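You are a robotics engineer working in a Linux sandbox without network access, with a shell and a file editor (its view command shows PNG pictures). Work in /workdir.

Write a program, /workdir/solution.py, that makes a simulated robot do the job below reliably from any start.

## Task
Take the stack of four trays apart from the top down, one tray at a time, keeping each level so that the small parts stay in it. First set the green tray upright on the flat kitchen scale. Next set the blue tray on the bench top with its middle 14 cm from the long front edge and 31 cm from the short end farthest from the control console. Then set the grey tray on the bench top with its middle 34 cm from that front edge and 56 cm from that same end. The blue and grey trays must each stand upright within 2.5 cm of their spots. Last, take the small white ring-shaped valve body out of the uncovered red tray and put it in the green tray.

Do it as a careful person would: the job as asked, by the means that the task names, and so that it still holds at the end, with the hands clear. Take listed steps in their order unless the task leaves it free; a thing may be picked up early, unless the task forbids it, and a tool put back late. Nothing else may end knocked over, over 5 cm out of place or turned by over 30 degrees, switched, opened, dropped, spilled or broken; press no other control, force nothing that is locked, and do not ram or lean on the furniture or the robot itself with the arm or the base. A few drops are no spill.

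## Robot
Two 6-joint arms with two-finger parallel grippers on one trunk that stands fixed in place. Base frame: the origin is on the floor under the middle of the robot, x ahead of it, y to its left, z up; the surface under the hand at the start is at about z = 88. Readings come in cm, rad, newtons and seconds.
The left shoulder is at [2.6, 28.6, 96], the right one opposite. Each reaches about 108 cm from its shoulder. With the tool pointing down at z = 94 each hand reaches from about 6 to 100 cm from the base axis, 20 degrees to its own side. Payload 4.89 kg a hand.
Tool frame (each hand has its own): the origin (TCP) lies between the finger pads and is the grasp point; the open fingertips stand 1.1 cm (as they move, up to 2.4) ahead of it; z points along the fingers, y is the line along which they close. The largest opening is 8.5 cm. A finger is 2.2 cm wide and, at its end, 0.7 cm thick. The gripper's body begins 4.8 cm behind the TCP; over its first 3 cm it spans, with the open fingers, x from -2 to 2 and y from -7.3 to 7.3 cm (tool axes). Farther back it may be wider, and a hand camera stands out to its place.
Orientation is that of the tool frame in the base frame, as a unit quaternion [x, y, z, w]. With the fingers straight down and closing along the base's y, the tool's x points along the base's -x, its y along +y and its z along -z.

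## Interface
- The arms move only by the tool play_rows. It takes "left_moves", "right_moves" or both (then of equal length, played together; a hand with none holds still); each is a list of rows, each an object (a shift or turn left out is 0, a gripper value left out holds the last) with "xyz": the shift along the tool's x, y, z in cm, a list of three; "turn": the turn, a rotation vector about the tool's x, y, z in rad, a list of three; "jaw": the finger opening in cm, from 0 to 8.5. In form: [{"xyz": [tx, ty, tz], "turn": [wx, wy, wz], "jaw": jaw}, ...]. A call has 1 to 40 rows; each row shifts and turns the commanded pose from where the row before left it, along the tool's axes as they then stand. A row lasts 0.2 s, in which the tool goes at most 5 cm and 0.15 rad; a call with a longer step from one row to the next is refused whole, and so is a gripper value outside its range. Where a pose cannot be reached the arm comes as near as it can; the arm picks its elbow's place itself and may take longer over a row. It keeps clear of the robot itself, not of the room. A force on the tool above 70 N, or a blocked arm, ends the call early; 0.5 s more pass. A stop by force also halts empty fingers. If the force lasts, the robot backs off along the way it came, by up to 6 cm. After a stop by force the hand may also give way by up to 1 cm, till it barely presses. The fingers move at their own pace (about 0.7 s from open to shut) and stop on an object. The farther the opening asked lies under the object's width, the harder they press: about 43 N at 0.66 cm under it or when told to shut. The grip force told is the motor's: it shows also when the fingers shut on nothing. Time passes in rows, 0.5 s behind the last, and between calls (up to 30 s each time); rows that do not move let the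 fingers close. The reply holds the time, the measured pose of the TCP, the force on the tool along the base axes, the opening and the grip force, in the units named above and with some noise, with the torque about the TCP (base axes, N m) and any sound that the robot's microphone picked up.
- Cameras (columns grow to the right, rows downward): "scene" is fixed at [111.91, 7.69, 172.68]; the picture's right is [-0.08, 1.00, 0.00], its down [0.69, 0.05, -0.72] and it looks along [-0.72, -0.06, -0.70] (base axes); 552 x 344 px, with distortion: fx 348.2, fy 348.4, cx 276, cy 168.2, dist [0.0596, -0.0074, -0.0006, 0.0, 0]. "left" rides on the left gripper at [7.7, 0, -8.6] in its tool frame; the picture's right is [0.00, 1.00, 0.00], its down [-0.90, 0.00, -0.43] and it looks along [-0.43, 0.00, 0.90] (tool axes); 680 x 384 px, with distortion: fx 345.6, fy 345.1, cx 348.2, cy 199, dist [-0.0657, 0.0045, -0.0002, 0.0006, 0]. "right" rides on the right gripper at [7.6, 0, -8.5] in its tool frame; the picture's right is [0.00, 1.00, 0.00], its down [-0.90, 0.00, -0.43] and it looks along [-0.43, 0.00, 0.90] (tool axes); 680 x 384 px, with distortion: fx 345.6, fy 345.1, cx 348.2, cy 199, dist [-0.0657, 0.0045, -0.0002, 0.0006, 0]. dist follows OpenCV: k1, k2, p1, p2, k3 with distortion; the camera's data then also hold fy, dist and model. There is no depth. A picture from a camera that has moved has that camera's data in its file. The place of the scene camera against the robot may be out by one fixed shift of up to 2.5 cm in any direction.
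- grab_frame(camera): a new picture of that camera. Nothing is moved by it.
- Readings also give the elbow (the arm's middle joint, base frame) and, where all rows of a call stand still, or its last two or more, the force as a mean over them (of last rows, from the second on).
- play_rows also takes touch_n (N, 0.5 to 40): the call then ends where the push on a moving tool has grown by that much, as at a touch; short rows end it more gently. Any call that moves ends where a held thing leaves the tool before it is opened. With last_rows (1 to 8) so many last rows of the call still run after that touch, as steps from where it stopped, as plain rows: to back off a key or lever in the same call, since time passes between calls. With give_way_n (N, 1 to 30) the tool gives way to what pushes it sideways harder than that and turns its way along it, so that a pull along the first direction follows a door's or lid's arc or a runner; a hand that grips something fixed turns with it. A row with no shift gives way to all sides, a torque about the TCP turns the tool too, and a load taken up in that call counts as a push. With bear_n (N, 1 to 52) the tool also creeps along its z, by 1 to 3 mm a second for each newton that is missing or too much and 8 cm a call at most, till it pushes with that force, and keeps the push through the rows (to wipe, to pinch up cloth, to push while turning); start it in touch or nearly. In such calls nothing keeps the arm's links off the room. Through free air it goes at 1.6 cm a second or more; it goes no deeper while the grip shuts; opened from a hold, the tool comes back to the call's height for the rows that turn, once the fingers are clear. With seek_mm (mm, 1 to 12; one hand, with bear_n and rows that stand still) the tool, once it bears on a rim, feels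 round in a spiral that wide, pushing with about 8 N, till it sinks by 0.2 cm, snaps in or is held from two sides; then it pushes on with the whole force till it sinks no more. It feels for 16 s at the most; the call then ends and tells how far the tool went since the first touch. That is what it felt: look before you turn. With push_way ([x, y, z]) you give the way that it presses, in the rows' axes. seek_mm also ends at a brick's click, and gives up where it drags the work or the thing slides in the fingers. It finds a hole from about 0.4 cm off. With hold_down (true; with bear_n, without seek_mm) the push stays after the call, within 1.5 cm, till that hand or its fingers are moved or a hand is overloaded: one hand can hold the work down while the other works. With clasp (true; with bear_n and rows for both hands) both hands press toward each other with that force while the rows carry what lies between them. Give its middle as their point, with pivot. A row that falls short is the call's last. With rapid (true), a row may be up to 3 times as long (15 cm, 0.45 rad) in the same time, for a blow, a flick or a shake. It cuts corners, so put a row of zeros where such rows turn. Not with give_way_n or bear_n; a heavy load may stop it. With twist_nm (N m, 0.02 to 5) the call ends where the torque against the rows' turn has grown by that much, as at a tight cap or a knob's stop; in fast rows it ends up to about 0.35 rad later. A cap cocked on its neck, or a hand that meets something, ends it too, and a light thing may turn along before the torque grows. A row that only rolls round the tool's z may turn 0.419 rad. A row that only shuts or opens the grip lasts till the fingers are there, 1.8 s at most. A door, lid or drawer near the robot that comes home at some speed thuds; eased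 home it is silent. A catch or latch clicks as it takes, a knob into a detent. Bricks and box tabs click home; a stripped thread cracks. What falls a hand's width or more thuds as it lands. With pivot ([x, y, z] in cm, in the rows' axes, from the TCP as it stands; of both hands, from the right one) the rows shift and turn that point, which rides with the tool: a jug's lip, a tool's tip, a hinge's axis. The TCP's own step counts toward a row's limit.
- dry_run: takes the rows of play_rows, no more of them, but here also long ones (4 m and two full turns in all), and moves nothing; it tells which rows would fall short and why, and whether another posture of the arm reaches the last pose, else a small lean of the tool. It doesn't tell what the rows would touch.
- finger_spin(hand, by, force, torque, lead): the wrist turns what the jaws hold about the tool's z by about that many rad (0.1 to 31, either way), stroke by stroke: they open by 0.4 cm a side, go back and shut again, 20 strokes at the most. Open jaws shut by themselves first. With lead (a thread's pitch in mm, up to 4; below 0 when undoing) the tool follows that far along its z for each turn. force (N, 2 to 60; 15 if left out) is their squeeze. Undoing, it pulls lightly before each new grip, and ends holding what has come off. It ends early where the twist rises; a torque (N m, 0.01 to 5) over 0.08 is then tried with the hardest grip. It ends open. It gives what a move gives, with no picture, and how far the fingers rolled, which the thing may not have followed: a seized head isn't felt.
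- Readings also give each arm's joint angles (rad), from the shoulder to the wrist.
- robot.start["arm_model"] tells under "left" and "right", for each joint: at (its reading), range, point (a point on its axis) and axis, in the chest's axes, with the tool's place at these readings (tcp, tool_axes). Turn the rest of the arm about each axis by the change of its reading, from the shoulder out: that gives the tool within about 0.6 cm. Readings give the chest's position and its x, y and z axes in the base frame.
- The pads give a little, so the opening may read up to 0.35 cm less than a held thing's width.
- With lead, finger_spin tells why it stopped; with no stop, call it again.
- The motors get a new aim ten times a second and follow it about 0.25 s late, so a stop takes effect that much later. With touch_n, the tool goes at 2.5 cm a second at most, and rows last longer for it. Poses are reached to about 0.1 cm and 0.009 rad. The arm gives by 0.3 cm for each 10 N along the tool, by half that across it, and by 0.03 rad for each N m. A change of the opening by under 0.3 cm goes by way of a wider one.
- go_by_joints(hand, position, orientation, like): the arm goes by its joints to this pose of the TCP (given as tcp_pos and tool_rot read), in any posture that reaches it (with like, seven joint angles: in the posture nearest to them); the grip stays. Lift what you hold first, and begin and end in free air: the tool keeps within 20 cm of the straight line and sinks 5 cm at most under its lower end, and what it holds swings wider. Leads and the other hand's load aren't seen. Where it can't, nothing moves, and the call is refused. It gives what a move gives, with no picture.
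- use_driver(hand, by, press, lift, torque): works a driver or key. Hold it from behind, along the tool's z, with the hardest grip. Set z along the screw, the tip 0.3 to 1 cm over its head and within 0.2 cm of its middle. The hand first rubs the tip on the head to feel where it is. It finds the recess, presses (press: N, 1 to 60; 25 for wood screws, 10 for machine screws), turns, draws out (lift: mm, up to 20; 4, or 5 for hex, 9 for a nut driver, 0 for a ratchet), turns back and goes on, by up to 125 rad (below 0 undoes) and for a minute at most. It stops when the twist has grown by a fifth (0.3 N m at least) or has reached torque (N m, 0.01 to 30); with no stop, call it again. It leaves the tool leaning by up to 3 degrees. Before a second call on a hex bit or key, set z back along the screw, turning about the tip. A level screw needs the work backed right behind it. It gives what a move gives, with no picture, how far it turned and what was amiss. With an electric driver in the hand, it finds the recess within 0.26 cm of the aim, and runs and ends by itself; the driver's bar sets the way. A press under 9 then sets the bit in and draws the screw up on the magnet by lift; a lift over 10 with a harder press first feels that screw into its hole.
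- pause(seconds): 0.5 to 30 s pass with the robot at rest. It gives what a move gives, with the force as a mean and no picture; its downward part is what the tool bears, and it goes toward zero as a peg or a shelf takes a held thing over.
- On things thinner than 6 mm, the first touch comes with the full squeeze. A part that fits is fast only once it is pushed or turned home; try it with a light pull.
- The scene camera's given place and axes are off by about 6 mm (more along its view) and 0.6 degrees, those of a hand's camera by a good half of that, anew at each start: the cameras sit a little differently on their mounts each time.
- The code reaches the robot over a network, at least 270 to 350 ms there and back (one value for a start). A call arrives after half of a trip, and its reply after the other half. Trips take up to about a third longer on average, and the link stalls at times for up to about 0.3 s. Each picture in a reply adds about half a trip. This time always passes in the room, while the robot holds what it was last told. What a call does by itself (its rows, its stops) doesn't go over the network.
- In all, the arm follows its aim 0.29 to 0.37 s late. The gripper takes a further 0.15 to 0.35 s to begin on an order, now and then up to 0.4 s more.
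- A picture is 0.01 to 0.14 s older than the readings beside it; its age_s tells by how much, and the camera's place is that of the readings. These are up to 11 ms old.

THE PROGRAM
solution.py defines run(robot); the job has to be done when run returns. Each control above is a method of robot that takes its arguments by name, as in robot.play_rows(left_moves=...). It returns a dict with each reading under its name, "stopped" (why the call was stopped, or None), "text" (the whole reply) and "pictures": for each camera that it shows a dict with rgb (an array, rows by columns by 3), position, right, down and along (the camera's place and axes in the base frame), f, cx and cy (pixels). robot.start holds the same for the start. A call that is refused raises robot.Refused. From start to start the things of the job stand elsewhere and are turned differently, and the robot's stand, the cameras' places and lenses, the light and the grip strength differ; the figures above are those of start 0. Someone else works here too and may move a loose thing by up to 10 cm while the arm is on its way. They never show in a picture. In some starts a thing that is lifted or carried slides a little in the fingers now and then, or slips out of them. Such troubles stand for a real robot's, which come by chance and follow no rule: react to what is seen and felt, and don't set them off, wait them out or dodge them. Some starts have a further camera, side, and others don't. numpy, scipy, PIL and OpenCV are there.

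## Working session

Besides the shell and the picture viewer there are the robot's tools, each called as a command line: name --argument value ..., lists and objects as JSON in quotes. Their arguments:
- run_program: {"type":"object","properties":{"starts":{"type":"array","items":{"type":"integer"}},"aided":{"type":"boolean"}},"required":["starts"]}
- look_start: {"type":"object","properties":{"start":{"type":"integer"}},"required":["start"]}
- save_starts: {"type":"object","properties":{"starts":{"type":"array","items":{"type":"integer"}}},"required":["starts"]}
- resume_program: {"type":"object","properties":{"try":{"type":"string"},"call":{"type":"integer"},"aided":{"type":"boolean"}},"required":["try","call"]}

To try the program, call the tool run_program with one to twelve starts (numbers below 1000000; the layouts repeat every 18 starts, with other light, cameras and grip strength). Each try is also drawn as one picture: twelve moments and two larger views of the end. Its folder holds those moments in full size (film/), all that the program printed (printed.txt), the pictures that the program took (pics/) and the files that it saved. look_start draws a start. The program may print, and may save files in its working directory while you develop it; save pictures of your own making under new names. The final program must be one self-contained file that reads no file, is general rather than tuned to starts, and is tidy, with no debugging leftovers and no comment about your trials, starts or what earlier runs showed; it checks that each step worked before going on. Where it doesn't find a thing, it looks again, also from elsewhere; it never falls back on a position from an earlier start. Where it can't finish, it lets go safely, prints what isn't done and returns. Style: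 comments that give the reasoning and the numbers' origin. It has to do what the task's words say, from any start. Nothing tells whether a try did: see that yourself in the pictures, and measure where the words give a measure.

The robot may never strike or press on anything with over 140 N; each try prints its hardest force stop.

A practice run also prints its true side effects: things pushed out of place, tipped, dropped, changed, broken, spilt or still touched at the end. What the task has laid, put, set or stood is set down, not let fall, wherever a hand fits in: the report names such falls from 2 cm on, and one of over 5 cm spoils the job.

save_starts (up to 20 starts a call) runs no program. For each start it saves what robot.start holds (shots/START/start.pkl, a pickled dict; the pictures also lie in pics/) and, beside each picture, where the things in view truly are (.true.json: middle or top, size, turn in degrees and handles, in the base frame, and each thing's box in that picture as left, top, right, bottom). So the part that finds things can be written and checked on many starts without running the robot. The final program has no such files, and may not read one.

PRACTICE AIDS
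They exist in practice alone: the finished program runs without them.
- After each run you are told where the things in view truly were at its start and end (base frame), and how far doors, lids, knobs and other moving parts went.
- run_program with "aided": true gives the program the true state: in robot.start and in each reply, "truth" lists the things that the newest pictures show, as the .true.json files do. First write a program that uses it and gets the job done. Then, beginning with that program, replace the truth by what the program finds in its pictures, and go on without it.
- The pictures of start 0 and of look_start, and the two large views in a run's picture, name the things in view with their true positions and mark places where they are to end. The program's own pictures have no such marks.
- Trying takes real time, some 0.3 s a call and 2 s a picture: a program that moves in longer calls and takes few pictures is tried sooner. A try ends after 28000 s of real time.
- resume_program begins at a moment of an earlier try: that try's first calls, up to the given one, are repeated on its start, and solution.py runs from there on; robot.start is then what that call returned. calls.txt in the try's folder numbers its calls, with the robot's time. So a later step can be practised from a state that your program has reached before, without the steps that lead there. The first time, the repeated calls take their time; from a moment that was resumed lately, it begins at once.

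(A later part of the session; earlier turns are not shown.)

run_program --starts '[100,101,102,103,104,105,106,107,108,109,110,111]'

```text
start 100: the program ran to its end; ended at 307 s after 117 calls; force stops 0; side effects: none; picture: runs/015_start100/film.png
truly, at the start (base frame, cm): passed tray middle [43.8, 0.0, 103.5], turned 0.0 degrees; kitchen scale pan top [68.6, 39.0, 89.8], turned -90.0 degrees; housing tray middle [43.8, 0.0, 99.2], turned 0.0 degrees; bench top top [55.0, 35.0, 88.0], turned -90.0 degrees; sample tray middle [43.8, 0.0, 94.7], turned -90.0 degrees; connector housing middle [40.8, 4.8, 98.1], turned -2.0 degrees; connector housing middle [40.8, -5.2, 98.1], turned -9.0 degrees; connector housing middle [46.6, 4.8, 98.1], turned -27.0 degrees; connector housing middle [46.6, -5.2, 98.1], turned 3.0 degrees; valve body middle [47.8, 3.0, 94.0], turned -56.0 degrees; valve body middle [47.8, -3.0, 94.0], turned -39.0 degrees; scrap tray middle [43.8, 0.0, 90.2], turned 0.0 degrees
truly, at the end (base frame, cm): passed tray middle [69.0, 38.8, 91.8], turned 0.0 degrees; kitchen scale pan top [68.6, 39.0, 89.8], turned -90.0 degrees; housing tray middle [47.2, -30.1, 90.2], turned 0.0 degrees; bench top top [55.0, 35.0, 88.0], turned -90.0 degrees; sample tray middle [67.5, -5.3, 90.2], turned -90.0 degrees; valve body middle [69.3, 38.8, 91.2], turned -90.0 degrees; connector housing middle [44.1, -35.3, 89.1], turned -10.0 degrees; connector housing middle [44.2, -30.3, 89.1], turned 7.0 degrees; connector housing middle [49.9, -35.4, 89.1], turned 3.0 degrees; connector housing middle [50.0, -30.4, 89.1], turned -15.0 degrees; connector housing middle [44.2, -25.3, 89.1], turned -2.0 degrees; kitchen scale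 tare button middle [58.2, 33.5, 89.9], slid to -0.0 (shut 0.0, open 0.2); connector housing middle [50.1, -25.3, 89.1], turned -27.0 degrees
truly, parts that move: kitchen scale tare button slides from 0 (shut) to 2 (open) mm: -0 at the start, -0 to -0 on the way, -0 at the end; sealing screw turns from 0 (shut) to 1980 (open) degrees: 0 at the start, 0 to 0 on the way, 0 at the end; pressure plate slides from 0 (shut) to 52 (open) mm: 0 at the start, 0 to 0 on the way, 0 at the end; seal test button slides from 0 (shut) to 4 (open) mm: -0 at the start, -0 to -0 on the way, -0 at the end; sealing pad slides from 0 (shut) to 4 (open) mm: -0 at the start, -0 to -0 on the way, -0 at the end; right press button slides from 0 (shut) to 4 (open) mm: -0 at the start, -0 to -0 on the way, -0 at the end
Done: the three trays stand in their places and the valve body is in the green tray.

start 101: the program ran to its end; ended at 312 s after 119 calls; force stops 0; side effects: none; picture: runs/015_start101/film.png
truly, at the start (base frame, cm): passed tray middle [47.0, 6.8, 103.5], turned 0.0 degrees; kitchen scale pan top [71.8, 45.8, 89.8], turned -90.0 degrees; housing tray middle [47.0, 6.8, 99.2], turned 0.0 degrees; bench top top [55.0, 35.0, 88.0], turned -90.0 degrees; sample tray middle [47.0, 6.8, 94.7], turned -90.0 degrees; connector housing middle [44.0, 1.6, 98.1], turned -9.0 degrees; connector housing middle [49.8, 1.6, 98.1], turned 3.0 degrees; connector housing middle [44.0, 11.6, 98.1], turned -2.0 degrees; connector housing middle [49.8, 11.6, 98.1], turned -27.0 degrees; valve body middle [51.0, 3.8, 94.0], turned -39.0 degrees; valve body middle [51.0, 9.8, 94.0], turned -56.0 degrees; scrap tray middle [47.0, 6.8, 90.2], turned 0.0 degrees
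truly, at the end (base frame, cm): passed tray middle [72.4, 45.7, 91.8], turned 0.0 degrees; kitchen scale pan top [71.8, 45.8, 89.8], turned -90.0 degrees; housing tray middle [47.6, -29.5, 90.2], turned 0.0 degrees; bench top top [55.0, 35.0, 88.0], turned -90.0 degrees; sample tray middle [67.2, -5.1, 90.2], turned -90.0 degrees; valve body middle [72.4, 45.9, 91.2], turned -90.0 degrees; connector housing middle [44.6, -34.8, 89.1], turned -9.0 degrees; connector housing middle [44.6, -29.8, 89.1], turned 8.0 degrees; connector housing middle [50.4, -34.8, 89.1], turned 4.0 degrees; connector housing middle [50.4, -29.7, 89.1], turned -15.0 degrees; connector housing middle [44.6, -24.8, 89.1], turned -1.0 degrees; connector housing middle [50.4, -24.7, 89.1], turned -27.0 degrees; kitchen scale tare button middle [61.4, 40.3, 89.9], slid to -0.0 (shut 0.0, open 0.2)
truly, parts that move: kitchen scale tare button slides from 0 (shut) to 2 (open) mm: -0 at the start, -0 to -0 on the way, -0 at the end; sealing screw turns from 0 (shut) to 1980 (open) degrees: 0 at the start, 0 to 0 on the way, 0 at the end; seal test button slides from 0 (shut) to 4 (open) mm: -0 at the start, -0 to -0 on the way, -0 at the end; right press button slides from 0 (shut) to 4 (open) mm: -0 at the start, -0 to -0 on the way, -0 at the end; pressure plate slides from 0 (shut) to 52 (open) mm: 0 at the start, 0 to 0 on the way, 0 at the end; sealing pad slides from 0 (shut) to 4 (open) mm: -0 at the start, -0 to -0 on the way, -0 at the end
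Done: the three trays stand in their places and the valve body is in the green tray.

start 102: the program ran to its end; ended at 309 s after 118 calls; force stops 0; side effects: none; picture: runs/015_start102/film.png
truly, at the start (base frame, cm): passed tray middle [48.2, 5.0, 103.5], turned 0.0 degrees; kitchen scale pan top [73.0, 44.0, 89.8], turned -90.0 degrees; housing tray middle [48.2, 5.0, 99.2], turned 0.0 degrees; bench top top [60.0, 40.0, 88.0], turned -90.0 degrees; sample tray middle [48.2, 5.0, 94.7], turned -90.0 degrees; valve body middle [48.2, 5.0, 89.4], turned -90.0 degrees; connector housing middle [45.2, -0.2, 98.1], turned -9.0 degrees; connector housing middle [45.2, 9.8, 98.1], turned -2.0 degrees; connector housing middle [51.0, -0.2, 98.1], turned 3.0 degrees; connector housing middle [51.0, 9.8, 98.1], turned -27.0 degrees; connector housing middle [45.2, 4.8, 98.1], turned 8.0 degrees; connector housing middle [51.0, 4.8, 98.1], turned -15.0 degrees; valve body middle [52.2, 8.0, 94.0], turned -56.0 degrees; valve body middle [52.2, 2.0, 94.0], turned -39.0 degrees
truly, at the end (base frame, cm): passed tray middle [73.7, 43.9, 91.8], turned 0.0 degrees; kitchen scale pan top [73.0, 44.0, 89.8], turned -90.0 degrees; housing tray middle [52.1, -25.1, 90.2], turned 0.0 degrees; bench top top [60.0, 40.0, 88.0], turned -90.0 degrees; sample tray middle [72.0, 0.3, 90.2], turned -90.0 degrees; valve body middle [73.6, 43.7, 91.2], turned -90.0 degrees; connector housing middle [49.0, -30.4, 89.1], turned -9.0 degrees; connector housing middle [49.0, -25.4, 89.1], turned 8.0 degrees; connector housing middle [54.8, -30.4, 89.1], turned 3.0 degrees; kitchen scale tare button middle [62.6, 38.5, 89.9], slid to -0.0 (shut 0.0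, open 0.2); connector housing middle [54.8, -25.3, 89.1], turned -15.0 degrees; connector housing middle [49.0, -20.3, 89.1], turned -2.0 degrees
truly, parts that move: kitchen scale tare button slides from 0 (shut) to 2 (open) mm: -0 at the start, -0 to -0 on the way, -0 at the end; sealing screw turns from 0 (shut) to 1980 (open) degrees: 0 at the start, 0 to 0 on the way, 0 at the end; seal test button slides from 0 (shut) to 4 (open) mm: -0 at the start, -0 to -0 on the way, -0 at the end; pressure plate slides from 0 (shut) to 52 (open) mm: 0 at the start, 0 to 0 on the way, 0 at the end; sealing pad slides from 0 (shut) to 4 (open) mm: -0 at the start, -0 to -0 on the way, -0 at the end; right press button slides from 0 (shut) to 4 (open) mm: -0 at the start, -0 to -0 on the way, -0 at the end
Done: the three trays stand in their places and the valve body is in the green tray.

start 103: the program ran to its end; ended at 305 s after 118 calls; force stops 0; side effects: none; picture: runs/015_start103/film.png
truly, at the start (base frame, cm): passed tray middle [39.0, 5.0, 103.5], turned 0.0 degrees; kitchen scale pan top [63.8, 44.0, 89.8], turned -90.0 degrees; housing tray middle [39.0, 5.0, 99.2], turned 0.0 degrees; bench top top [55.0, 40.0, 88.0], turned -90.0 degrees; sample tray middle [39.0, 5.0, 94.7], turned -90.0 degrees; connector housing middle [41.8, 9.8, 98.1], turned -27.0 degrees; connector housing middle [36.0, -0.2, 98.1], turned -9.0 degrees; connector housing middle [41.8, -0.2, 98.1], turned 3.0 degrees; valve body middle [43.0, 8.0, 94.0], turned -56.0 degrees; kitchen scale tare button middle [53.4, 38.5, 89.9], slid to -0.0 (shut 0.0, open 0.2); valve body middle [43.0, 2.0, 94.0], turned -39.0 degrees; kitchen scale middle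 [62.0, 44.0, 88.9], turned -90.0 degrees; scrap tray middle [39.0, 5.0, 90.2], turned 0.0 degrees
truly, at the end (base frame, cm): passed tray middle [64.4, 43.8, 91.8], turned 0.0 degrees; kitchen scale pan top [63.8, 44.0, 89.8], turned -90.0 degrees; housing tray middle [47.3, -25.1, 90.2], turned 0.0 degrees; bench top top [55.0, 40.0, 88.0], turned -90.0 degrees; sample tray middle [67.2, -0.4, 90.2], turned -90.0 degrees; valve body middle [64.4, 43.9, 91.2], turned -90.0 degrees; connector housing middle [44.2, -30.4, 89.1], turned -9.0 degrees; kitchen scale tare button middle [53.4, 38.5, 89.9], slid to -0.0 (shut 0.0, open 0.2); connector housing middle [50.1, -30.3, 89.1], turned 4.0 degrees; connector housing middle [44.2, -25.3, 89.1], turned 8.0 degrees; connector housing middle [50.1, -25.3, 89.1], turned -15.0 degrees; connector housing middle [44.3, -20.3, 89.1], turned -1.0 degrees; kitchen scale middle [62.0, 44.0, 88.9], turned -90.0 degrees; connector housing middle [50.1, -20.3, 89.1], turned -27.0 degrees
truly, parts that move: kitchen scale tare button slides from 0 (shut) to 2 (open) mm: -0 at the start, -0 to -0 on the way, -0 at the end; sealing screw turns from 0 (shut) to 1980 (open) degrees: 0 at the start, 0 to 0 on the way, 0 at the end; seal test button slides from 0 (shut) to 4 (open) mm: -0 at the start, -0 to -0 on the way, -0 at the end; pressure plate slides from 0 (shut) to 52 (open) mm: 0 at the start, 0 to 0 on the way, 0 at the end; sealing pad slides from 0 (shut) to 4 (open) mm: -0 at the start, -0 to -0 on the way, -0 at the end; right press button slides from 0 (shut) to 4 (open) mm: -0 at the start, -0 to -0 on the way, -0 at the end
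Done: the three trays stand in their places and the valve body is in the green tray.

start 104: the program ran to its end; ended at 306 s after 117 calls; force stops 0; side effects: none; picture: runs/015_start104/film.png
truly, at the start (base frame, cm): passed tray middle [47.0, 1.8, 103.5], turned 0.0 degrees; kitchen scale pan top [71.8, 40.8, 89.8], turned -90.0 degrees; housing tray middle [47.0, 1.8, 99.2], turned 0.0 degrees; bench top top [55.0, 30.0, 88.0], turned -90.0 degrees; sample tray middle [47.0, 1.8, 94.7], turned -90.0 degrees; connector housing middle [44.0, -3.4, 98.1], turned -9.0 degrees; connector housing middle [44.0, 6.6, 98.1], turned -2.0 degrees; connector housing middle [49.8, -3.4, 98.1], turned 3.0 degrees; connector housing middle [49.8, 6.6, 98.1], turned -27.0 degrees; valve body middle [51.0, -1.2, 94.0], turned -39.0 degrees; valve body middle [51.0, 4.8, 94.0], turned -56.0 degrees; scrap tray middle [47.0, 1.8, 90.2], turned 0.0 degrees
truly, at the end (base frame, cm): passed tray middle [72.3, 40.6, 91.8], turned 0.0 degrees; kitchen scale pan top [71.8, 40.8, 89.8], turned -90.0 degrees; housing tray middle [47.2, -35.1, 90.2], turned 0.0 degrees; bench top top [55.0, 30.0, 88.0], turned -90.0 degrees; sample tray middle [67.1, -10.1, 90.2], turned -90.0 degrees; valve body middle [72.4, 40.4, 91.2], turned -90.0 degrees; connector housing middle [44.1, -40.3, 89.1], turned -9.0 degrees; connector housing middle [44.0, -35.3, 89.1], turned 8.0 degrees; connector housing middle [49.9, -40.3, 89.1], turned 3.0 degrees; connector housing middle [44.2, -30.3, 89.1], turned -2.0 degrees; connector housing middle [49.9, -35.3, 89.1], turned -15.0 degrees; connector housing middle [50.0, -30.3, 89.1], turned -27.0 degrees;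 kitchen scale tare button middle [61.4, 35.3, 89.9], slid to -0.0 (shut 0.0, open 0.2)
truly, parts that move: kitchen scale tare button slides from 0 (shut) to 2 (open) mm: -0 at the start, -0 to -0 on the way, -0 at the end; sealing screw turns from 0 (shut) to 1980 (open) degrees: 0 at the start, 0 to 0 on the way, 0 at the end; seal test button slides from 0 (shut) to 4 (open) mm: -0 at the start, -0 to -0 on the way, -0 at the end; right press button slides from 0 (shut) to 4 (open) mm: -0 at the start, -0 to -0 on the way, -0 at the end; press ram slides from 0 (shut) to 60 (open) mm: -0 at the start, -0 to -0 on the way, -0 at the end; pressure plate slides from 0 (shut) to 52 (open) mm: 0 at the start, 0 to 0 on the way, 0 at the end; sealing pad slides from 0 (shut) to 4 (open) mm: -0 at the start, -0 to -0 on the way, -0 at the end
Done: the three trays stand in their places and the valve body is in the green tray.

start 105: the program ran to its end; ended at 319 s after 118 calls; force stops 0; side effects: none; picture: runs/015_start105/film.png
truly, at the start (base frame, cm): passed tray middle [52.0, -4.3, 103.5], turned 0.0 degrees; kitchen scale pan top [76.8, 34.7, 89.8], turned -90.0 degrees; housing tray middle [52.0, -4.3, 99.2], turned 0.0 degrees; bench top top [60.0, 35.0, 88.0], turned -90.0 degrees; sample tray middle [52.0, -4.3, 94.7], turned -90.0 degrees; connector housing middle [49.0, -9.5, 98.1], turned -9.0 degrees; connector housing middle [54.8, -9.5, 98.1], turned 3.0 degrees; connector housing middle [49.0, 0.5, 98.1], turned -2.0 degrees; valve body middle [47.5, -7.3, 94.0], turned -73.0 degrees; connector housing middle [54.8, 0.5, 98.1], turned -27.0 degrees; valve body middle [56.0, -7.3, 94.0], turned -39.0 degrees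; valve body middle [56.0, -1.3, 94.0], turned -56.0 degrees; scrap tray middle [52.0, -4.3, 90.2], turned 0.0 degrees
truly, at the end (base frame, cm): passed tray middle [77.2, 34.6, 91.8], turned 0.0 degrees; kitchen scale pan top [76.8, 34.7, 89.8], turned -90.0 degrees; housing tray middle [52.1, -30.2, 90.2], turned -1.0 degrees; bench top top [60.0, 35.0, 88.0], turned -90.0 degrees; sample tray middle [72.4, -4.9, 90.2], turned -90.0 degrees; valve body middle [77.1, 34.6, 91.2], turned -90.0 degrees; connector housing middle [48.9, -35.3, 89.1], turned -10.0 degrees; connector housing middle [49.1, -30.3, 89.1], turned 7.0 degrees; connector housing middle [54.7, -35.4, 89.1], turned 3.0 degrees; connector housing middle [49.1, -25.3, 89.1], turned -2.0 degrees; connector housing middle [54.8, -30.4, 89.1], turned -16.0 degrees; connector housing middle [54.9, -25.4, 89.1], turned -28.0 degrees
truly, parts that move: kitchen scale tare button slides from 0 (shut) to 2 (open) mm: -0 at the start, -0 to -0 on the way, -0 at the end; sealing screw turns from 0 (shut) to 1980 (open) degrees: 0 at the start, 0 to 0 on the way, 0 at the end; seal test button slides from 0 (shut) to 4 (open) mm: -0 at the start, -0 to -0 on the way, -0 at the end; pressure plate slides from 0 (shut) to 52 (open) mm: 0 at the start, 0 to 0 on the way, 0 at the end; sealing pad slides from 0 (shut) to 4 (open) mm: -0 at the start, -0 to -0 on the way, -0 at the end
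Done: the three trays stand in their places and the valve body is in the green tray.

start 106: the program ran to its end; ended at 312 s after 118 calls; force stops 0; side effects: none; picture: runs/015_start106/film.png
truly, at the start (base frame, cm): passed tray middle [47.0, -8.6, 103.5], turned 0.0 degrees; kitchen scale pan top [71.8, 30.4, 89.8], turned -90.0 degrees; housing tray middle [47.0, -8.6, 99.2], turned 0.0 degrees; bench top top [55.0, 30.0, 88.0], turned -90.0 degrees; sample tray middle [47.0, -8.6, 94.7], turned -90.0 degrees; connector housing middle [49.8, -13.8, 98.1], turned 3.0 degrees; connector housing middle [44.0, -13.8, 98.1], turned -9.0 degrees; valve body middle [42.5, -11.6, 94.0], turned -73.0 degrees; connector housing middle [49.8, -3.8, 98.1], turned -27.0 degrees; connector housing middle [44.0, -3.8, 98.1], turned -2.0 degrees; sponge middle [67.0, -33.0, 89.6]; scrap tray middle [47.0, -8.6, 90.2], turned 0.0 degrees; nail brush middle [67.0, -42.0, 89.7], turned 5.0 degrees
truly, at the end (base frame, cm): passed tray middle [72.3, 30.7, 91.8], turned 0.0 degrees; kitchen scale pan top [71.8, 30.4, 89.8], turned -90.0 degrees; housing tray middle [47.2, -34.9, 90.2], turned 0.0 degrees; bench top top [55.0, 30.0, 88.0], turned -90.0 degrees; sample tray middle [67.1, -10.3, 90.2], turned -90.0 degrees; valve body middle [72.6, 30.5, 91.2], turned -90.0 degrees; connector housing middle [44.2, -40.1, 89.1], turned -9.0 degrees; connector housing middle [44.2, -35.1, 89.1], turned 8.0 degrees; connector housing middle [50.0, -40.1, 89.1], turned 3.0 degrees; connector housing middle [44.2, -30.1, 89.1], turned -2.0 degrees; connector housing middle [50.0, -35.1, 89.1], turned -15.0 degrees; connector housing middle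 [50.0, -30.1, 89.1], turned -27.0 degrees
truly, parts that move: kitchen scale tare button slides from 0 (shut) to 2 (open) mm: -0 at the start, -0 to -0 on the way, -0 at the end; sealing screw turns from 0 (shut) to 1980 (open) degrees: 0 at the start, 0 to 0 on the way, 0 at the end; pressure plate slides from 0 (shut) to 52 (open) mm: 0 at the start, 0 to 0 on the way, 0 at the end; sealing pad slides from 0 (shut) to 4 (open) mm: -0 at the start, -0 to -0 on the way, -0 at the end; seal test button slides from 0 (shut) to 4 (open) mm: -0 at the start, -0 to -0 on the way, -0 at the end
Done: the three trays stand in their places and the valve body is in the green tray.

start 107: the program ran to its end; ended at 319 s after 120 calls; force stops 0; side effects: none; picture: runs/015_start107/film.png
truly, at the start (base frame, cm): passed tray middle [47.0, -8.6, 103.5], turned 0.0 degrees; kitchen scale pan top [71.8, 30.4, 89.8], turned -90.0 degrees; housing tray middle [47.0, -8.6, 99.2], turned 0.0 degrees; bench top top [55.0, 30.0, 88.0], turned -90.0 degrees; sample tray middle [47.0, -8.6, 94.7], turned -90.0 degrees; connector housing middle [44.0, -13.8, 98.1], turned -9.0 degrees; connector housing middle [49.8, -13.8, 98.1], turned 3.0 degrees; connector housing middle [44.0, -3.8, 98.1], turned -2.0 degrees; valve body middle [51.0, -11.6, 94.0], turned -39.0 degrees; connector housing middle [49.8, -3.8, 98.1], turned -27.0 degrees; sponge middle [67.0, -33.0, 89.6]; valve body middle [51.0, -5.6, 94.0], turned -56.0 degrees; nail brush middle [67.0, -42.0, 89.7], turned 5.0 degrees; scrap tray middle [47.0, -8.6, 90.2], turned 0.0 degrees
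truly, at the end (base frame, cm): passed tray middle [72.4, 30.3, 91.8], turned 0.0 degrees; kitchen scale pan top [71.8, 30.4, 89.8], turned -90.0 degrees; housing tray middle [47.2, -34.4, 90.2], turned 1.0 degrees; bench top top [55.0, 30.0, 88.0], turned -90.0 degrees; sample tray middle [67.1, -9.9, 90.2], turned -90.0 degrees; valve body middle [72.4, 30.4, 91.2], turned -90.0 degrees; connector housing middle [44.2, -39.7, 89.1], turned -9.0 degrees; connector housing middle [44.3, -34.7, 89.1], turned 8.0 degrees; connector housing middle [50.0, -39.6, 89.1], turned 4.0 degrees; connector housing middle [44.2, -29.7, 89.1], turned -1.0 degrees; connector housing middle [50.0, -34.6, 89.1], turned -15.0 degrees; connector housing middle [50.0, -29.6, 89.1], turned -26.0 degrees
truly, parts that move: kitchen scale tare button slides from 0 (shut) to 2 (open) mm: -0 at the start, -0 to -0 on the way, -0 at the end; sealing screw turns from 0 (shut) to 1980 (open) degrees: 0 at the start, 0 to 0 on the way, 0 at the end; seal test button slides from 0 (shut) to 4 (open) mm: -0 at the start, -0 to -0 on the way, -0 at the end; pressure plate slides from 0 (shut) to 52 (open) mm: 0 at the start, 0 to 0 on the way, 0 at the end; sealing pad slides from 0 (shut) to 4 (open) mm: -0 at the start, -0 to -0 on the way, -0 at the end
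Done: the three trays stand in their places and the valve body is in the green tray.

start 108: the program ran to its end; ended at 303 s after 118 calls; force stops 0; side effects: none; picture: runs/015_start108/film.png
truly, at the start (base frame, cm): passed tray middle [41.5, -5.0, 103.5], turned 0.0 degrees; kitchen scale pan top [66.3, 34.0, 89.8], turned -90.0 degrees; housing tray middle [41.5, -5.0, 99.2], turned 0.0 degrees; bench top top [55.0, 30.0, 88.0], turned -90.0 degrees; sample tray middle [41.5, -5.0, 94.7], turned -90.0 degrees; connector housing middle [44.3, -0.2, 98.1], turned -27.0 degrees; connector housing middle [38.5, -0.2, 98.1], turned -2.0 degrees; connector housing middle [44.3, -10.2, 98.1], turned 3.0 degrees; connector housing middle [38.5, -10.2, 98.1], turned -9.0 degrees; valve body middle [45.5, -2.0, 94.0], turned -56.0 degrees; valve body middle [45.5, -8.0, 94.0], turned -39.0 degrees; kitchen scale tare button middle [55.9, 28.5, 89.9], slid to -0.0 (shut 0.0, open 0.2); sponge middle [67.0, -33.0, 89.6]; nail brush middle [67.0, -42.0, 89.7], turned 5.0 degrees; scrap tray middle [41.5, -5.0, 90.2], turned 0.0 degrees; kitchen scale middle [64.5, 34.0, 88.9], turned -90.0 degrees
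truly, at the end (base frame, cm): passed tray middle [66.8, 34.1, 91.8], turned 0.0 degrees; kitchen scale pan top [66.3, 34.0, 89.8], turned -90.0 degrees; housing tray middle [47.1, -35.0, 90.2], turned 0.0 degrees; bench top top [55.0, 30.0, 88.0], turned -90.0 degrees; sample tray middle [67.2, -10.2, 90.2], turned -90.0 degrees; valve body middle [66.8, 34.0, 91.2], turned -90.0 degrees; connector housing middle [44.0, -40.3, 89.1], turned -9.0 degrees; connector housing middle [44.0, -35.2, 89.1], turned 8.0 degrees; connector housing middle [49.8, -40.3, 89.1], turned 3.0 degrees; connector housing middle [44.0, -30.2, 89.1], turned -2.0 degrees; connector housing middle [49.8, -35.3, 89.1], turned -15.0 degrees; connector housing middle [49.8, -30.3, 89.1], turned -27.0 degrees; kitchen scale tare button middle [55.9, 28.5, 89.9], slid to -0.0 (shut 0.0, open 0.2)
truly, parts that move: kitchen scale tare button slides from 0 (shut) to 2 (open) mm: -0 at the start, -0 to -0 on the way, -0 at the end; sealing screw turns from 0 (shut) to 1980 (open) degrees: 0 at the start, 0 to 0 on the way, 0 at the end; pressure plate slides from 0 (shut) to 52 (open) mm: 0 at the start, 0 to 0 on the way, 0 at the end; sealing pad slides from 0 (shut) to 4 (open) mm: -0 at the start, -0 to -0 on the way, -0 at the end; seal test button slides from 0 (shut) to 4 (open) mm: -0 at the start, -0 to -0 on the way, -0 at the end; right press button slides from 0 (shut) to 4 (open) mm: -0 at the start, -0 to -0 on the way, -0 at the end
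Done: the three trays stand in their places and the valve body is in the green tray.

start 109: the program ran to its end; ended at 310 s after 118 calls; force stops 0; side effects: none; picture: runs/015_start109/film.png
truly, at the start (base frame, cm): passed tray middle [43.8, -5.0, 103.5], turned 0.0 degrees; kitchen scale pan top [68.6, 34.0, 89.8], turned -90.0 degrees; housing tray middle [43.8, -5.0, 99.2], turned 0.0 degrees; bench top top [60.0, 30.0, 88.0], turned -90.0 degrees; sample tray middle [43.8, -5.0, 94.7], turned -90.0 degrees; connector housing middle [40.8, -10.2, 98.1], turned -9.0 degrees; connector housing middle [40.8, -0.2, 98.1], turned -2.0 degrees; connector housing middle [46.6, -0.2, 98.1], turned -27.0 degrees; connector housing middle [46.6, -10.2, 98.1], turned 3.0 degrees; scrap tray middle [43.8, -5.0, 90.2], turned 0.0 degrees
truly, at the end (base frame, cm): passed tray middle [69.1, 34.0, 91.8], turned 0.0 degrees; kitchen scale pan top [68.6, 34.0, 89.8], turned -90.0 degrees; housing tray middle [52.3, -35.1, 90.2], turned 1.0 degrees; bench top top [60.0, 30.0, 88.0], turned -90.0 degrees; sample tray middle [71.9, -10.1, 90.2], turned -89.0 degrees; valve body middle [69.1, 34.2, 91.2], turned -90.0 degrees; connector housing middle [49.4, -40.3, 89.1], turned -8.0 degrees; connector housing middle [49.3, -35.3, 89.1], turned 8.0 degrees; connector housing middle [49.3, -30.3, 89.1], turned -1.0 degrees; connector housing middle [55.2, -40.3, 89.1], turned 4.0 degrees; connector housing middle [55.1, -35.2, 89.1], turned -14.0 degrees; connector housing middle [55.1, -30.2, 89.1], turned -26.0 degrees; kitchen scale tare button middle [58.2, 28.5, 89.9], slid to -0.0 (shut 0.0, open 0.2)
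truly, parts that move: kitchen scale tare button slides from 0 (shut) to 2 (open) mm: -0 at the start, -0 to -0 on the way, -0 at the end; sealing screw turns from 0 (shut) to 1980 (open) degrees: 0 at the start, 0 to 0 on the way, 0 at the end; pressure plate slides from 0 (shut) to 52 (open) mm: 0 at the start, 0 to 0 on the way, 0 at the end; seal test button slides from 0 (shut) to 4 (open) mm: -0 at the start, -0 to -0 on the way, -0 at the end; sealing pad slides from 0 (shut) to 4 (open) mm: -0 at the start, -0 to -0 on the way, -0 at the end; right press button slides from 0 (shut) to 4 (open) mm: -0 at the start, -0 to -0 on the way, -0 at the end
Done: the three trays stand in their places and the valve body is in the green tray.

start 110: the program ran to its end; ended at 311 s after 119 calls; force stops 0; side effects: none; picture: runs/015_start110/film.png
truly, at the start (base frame, cm): passed tray middle [52.0, -4.2, 103.5], turned 0.0 degrees; kitchen scale pan top [76.8, 34.8, 89.8], turned -90.0 degrees; housing tray middle [52.0, -4.2, 99.2], turned 0.0 degrees; bench top top [60.0, 35.0, 88.0], turned -90.0 degrees; sample tray middle [52.0, -4.2, 94.7], turned -90.0 degrees; connector housing middle [49.0, -9.4, 98.1], turned -9.0 degrees; connector housing middle [49.0, 0.6, 98.1], turned -2.0 degrees; connector housing middle [54.8, -9.4, 98.1], turned 3.0 degrees; connector housing middle [54.8, 0.6, 98.1], turned -27.0 degrees; valve body middle [47.5, -7.2, 94.0], turned -73.0 degrees; valve body middle [56.0, -7.2, 94.0], turned -39.0 degrees; valve body middle [56.0, -1.2, 94.0], turned -56.0 degrees; scrap tray middle [52.0, -4.2, 90.2], turned 0.0 degrees
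truly, at the end (base frame, cm): passed tray middle [77.3, 34.9, 91.8], turned 0.0 degrees; kitchen scale pan top [76.8, 34.8, 89.8], turned -90.0 degrees; housing tray middle [52.2, -30.2, 90.2], turned 0.0 degrees; bench top top [60.0, 35.0, 88.0], turned -90.0 degrees; sample tray middle [72.0, -5.3, 90.2], turned -90.0 degrees; valve body middle [77.2, 35.0, 91.2], turned -89.0 degrees; connector housing middle [49.2, -35.4, 89.1], turned -9.0 degrees; connector housing middle [49.0, -30.4, 89.1], turned 8.0 degrees; connector housing middle [55.0, -35.4, 89.1], turned 3.0 degrees; connector housing middle [49.3, -25.4, 89.1], turned -2.0 degrees; connector housing middle [55.1, -30.4, 89.1], turned -15.0 degrees; connector housing middle [55.1, -25.4, 89.1], turned -27.0 degrees
truly, parts that move: kitchen scale tare button slides from 0 (shut) to 2 (open) mm: -0 at the start, -0 to -0 on the way, -0 at the end; seal test button slides from 0 (shut) to 4 (open) mm: -0 at the start, -0 to -0 on the way, -0 at the end; pressure plate slides from 0 (shut) to 52 (open) mm: 0 at the start, 0 to 0 on the way, 0 at the end; sealing pad slides from 0 (shut) to 4 (open) mm: -0 at the start, -0 to -0 on the way, -0 at the end
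Done: the three trays stand in their places and the valve body is in the green tray.

start 111: the program ran to its end; ended at 312 s after 117 calls; force stops 0; side effects: none; picture: runs/015_start111/film.png
truly, at the start (base frame, cm): passed tray middle [52.0, 1.3, 103.5], turned 0.0 degrees; kitchen scale pan top [76.8, 40.3, 89.8], turned -90.0 degrees; housing tray middle [52.0, 1.3, 99.2], turned 0.0 degrees; bench top top [60.0, 40.0, 88.0], turned -90.0 degrees; sample tray middle [52.0, 1.3, 94.7], turned -90.0 degrees; connector housing middle [49.0, -3.9, 98.1], turned -9.0 degrees; connector housing middle [54.8, -3.9, 98.1], turned 3.0 degrees; valve body middle [47.5, -1.7, 94.0], turned -73.0 degrees; connector housing middle [49.0, 6.1, 98.1], turned -2.0 degrees; connector housing middle [54.8, 6.1, 98.1], turned -27.0 degrees; valve body middle [56.0, -1.7, 94.0], turned -39.0 degrees; valve body middle [56.0, 4.3, 94.0], turned -56.0 degrees; scrap tray middle [52.0, 1.3, 90.2], turned 0.0 degrees
truly, at the end (base frame, cm): passed tray middle [77.5, 40.0, 91.8], turned -1.0 degrees; kitchen scale pan top [76.8, 40.3, 89.8], turned -90.0 degrees; housing tray middle [52.2, -25.2, 90.2], turned 0.0 degrees; bench top top [60.0, 40.0, 88.0], turned -90.0 degrees; sample tray middle [72.1, 0.0, 90.2], turned -90.0 degrees; valve body middle [77.4, 40.1, 91.2], turned -90.0 degrees; connector housing middle [49.2, -30.4, 89.1], turned -9.0 degrees; connector housing middle [49.2, -25.4, 89.1], turned 7.0 degrees; connector housing middle [55.0, -30.4, 89.1], turned 3.0 degrees; connector housing middle [55.0, -25.4, 89.1], turned -15.0 degrees; connector housing middle [49.2, -20.4, 89.1], turned -2.0 degrees
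truly, parts that move: kitchen scale tare button slides from 0 (shut) to 2 (open) mm: -0 at the start, -0 to -0 on the way, -0 at the end; sealing screw turns from 0 (shut) to 1980 (open) degrees: 0 at the start, 0 to 0 on the way, 0 at the end; seal test button slides from 0 (shut) to 4 (open) mm: -0 at the start, -0 to -0 on the way, -0 at the end; pressure plate slides from 0 (shut) to 52 (open) mm: 0 at the start, 0 to 0 on the way, 0 at the end; sealing pad slides from 0 (shut) to 4 (open) mm: -0 at the start, -0 to -0 on the way, -0 at the end
Done: the three trays stand in their places and the valve body is in the green tray.
```

View /workdir/runs/015_start107/film.png

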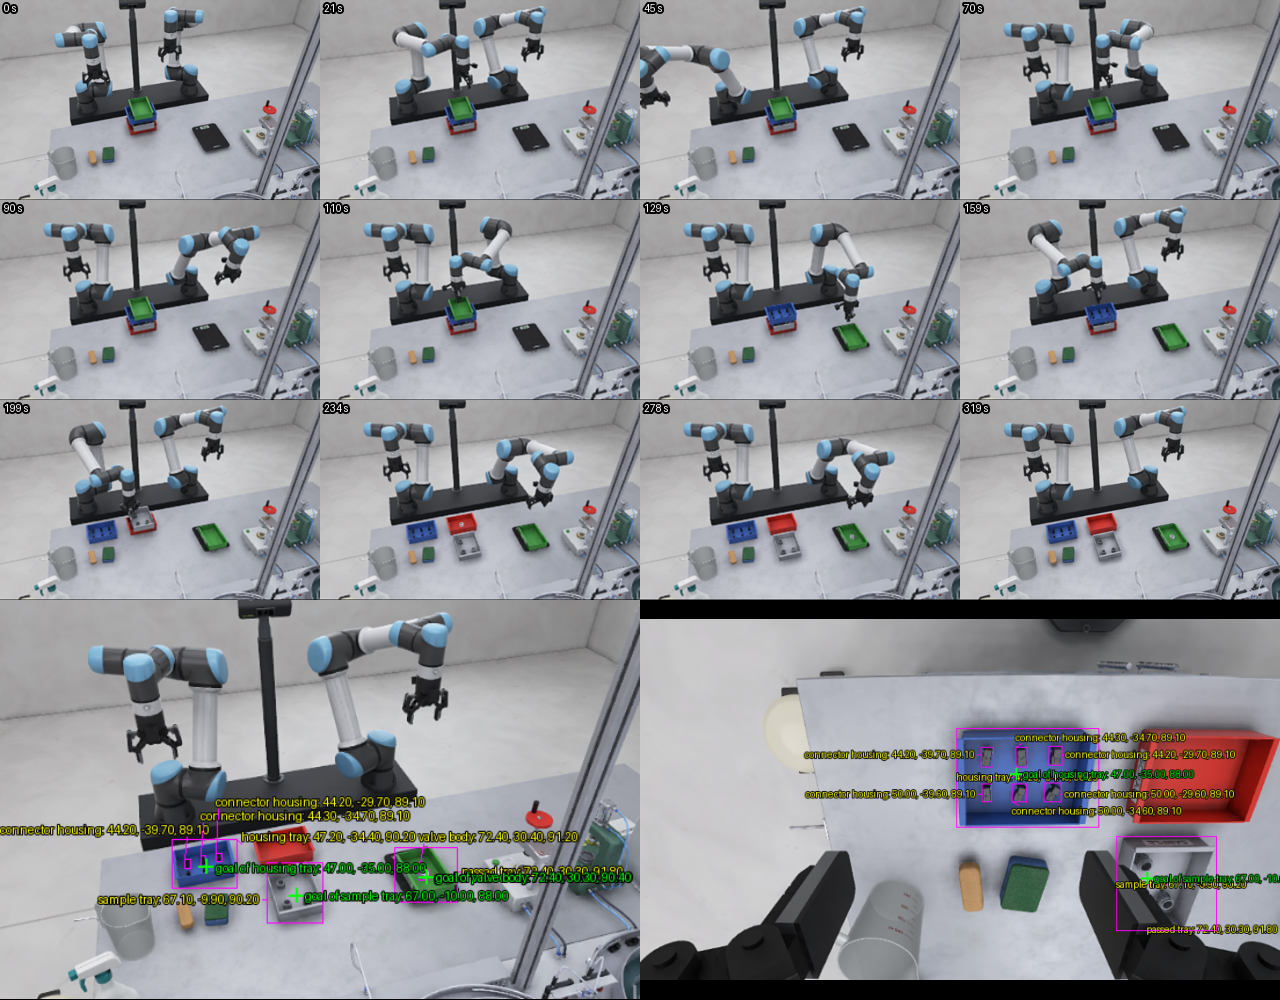

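```bash
cd /workdir; ls runs/015_start107; cat runs/015_start107/calls.txt | cut -c1-200 | head -130
```

```text
calls.txt
film
film.png
pics
printed.txt
solution.py
1 3.6 s play_rows
2 7.3 s play_rows
3 7.7 s grab_frame
4 11.1 s play_rows
5 11.4 s grab_frame
6 14.5 s play_rows
7 14.9 s grab_frame
8 20.7 s play_rows
9 21.0 s grab_frame
10 28.3 s play_rows
11 28.6 s grab_frame
12 33.9 s play_rows
13 34.3 s grab_frame
14 37.8 s play_rows
15 38.2 s grab_frame
16 45.3 s play_rows
17 45.7 s grab_frame
18 49.1 s play_rows
19 49.4 s grab_frame
20 55.3 s play_rows
21 60.0 s play_rows
22 60.3 s grab_frame
23 63.9 s play_rows
24 64.2 s grab_frame
25 70.1 s play_rows
26 70.4 s grab_frame
27 77.7 s play_rows
28 78.1 s grab_frame
29 84.1 s play_rows
30 84.5 s grab_frame
31 90.1 s play_rows
32 90.5 s grab_frame
33 95.3 s play_rows
34 95.6 s grab_frame
35 102.2 s play_rows
36 102.5 s grab_frame
37 105.7 s play_rows
38 106.0 s grab_frame
39 109.4 s play_rows
40 111.2 s play_rows
41 113.5 s play_rows
42 121.2 s play_rows
43 121.5 s grab_frame
44 124.9 s play_rows
45 126.5 s play_rows
46 129.0 s play_rows
47 135.4 s play_rows
48 135.8 s grab_frame
49 138.3 s play_rows
50 138.7 s grab_frame
51 144.6 s play_rows
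52 148.8 s play_rows
53 149.2 s grab_frame
54 155.3 s play_rows
55 155.7 s grab_frame
56 158.9 s play_rows
57 159.2 s grab_frame
58 162.6 s play_rows
59 164.7 s play_rows
60 166.9 s play_rows
61 171.8 s play_rows
62 173.2 s play_rows
63 175.9 s play_rows
64 177.6 s play_rows
65 180.0 s play_rows
66 186.8 s play_rows
67 187.2 s grab_frame
68 191.6 s play_rows
69 192.0 s grab_frame
70 194.9 s play_rows
71 195.2 s grab_frame
72 198.4 s play_rows
73 198.8 s grab_frame
74 202.2 s play_rows
75 204.0 s play_rows
76 206.2 s play_rows
77 210.1 s play_rows
78 213.4 s play_rows
79 215.5 s play_rows
80 218.0 s play_rows
81 221.2 s play_rows
82 221.6 s grab_frame
83 227.7 s play_rows
84 232.5 s play_rows
85 234.0 s play_rows
86 234.3 s grab_frame
87 235.4 s grab_frame
88 240.3 s play_rows
89 240.7 s grab_frame
90 241.7 s grab_frame
91 244.3 s play_rows
92 244.7 s grab_frame
93 247.4 s play_rows
94 250.5 s play_rows
95 252.9 s play_rows
96 256.2 s play_rows
97 263.1 s play_rows
98 263.4 s grab_frame
99 269.5 s play_rows
100 271.1 s play_rows
101 273.5 s play_rows
102 276.8 s play_rows
103 277.2 s grab_frame
104 278.3 s grab_frame
105 283.4 s play_rows
106 286.9 s play_rows
107 287.3 s grab_frame
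108 291.5 s play_rows
109 291.9 s grab_frame
110 298.1 s play_rows
111 299.5 s play_rows
112 304.3 s play_rows
113 304.7 s grab_frame
114 307.3 s play_rows
115 307.7 s grab_frame
116 310.2 s play_rows
117 310.6 s grab_frame
118 311.7 s grab_frame
119 316.8 s play_rows
120 318.5 s play_rows
```

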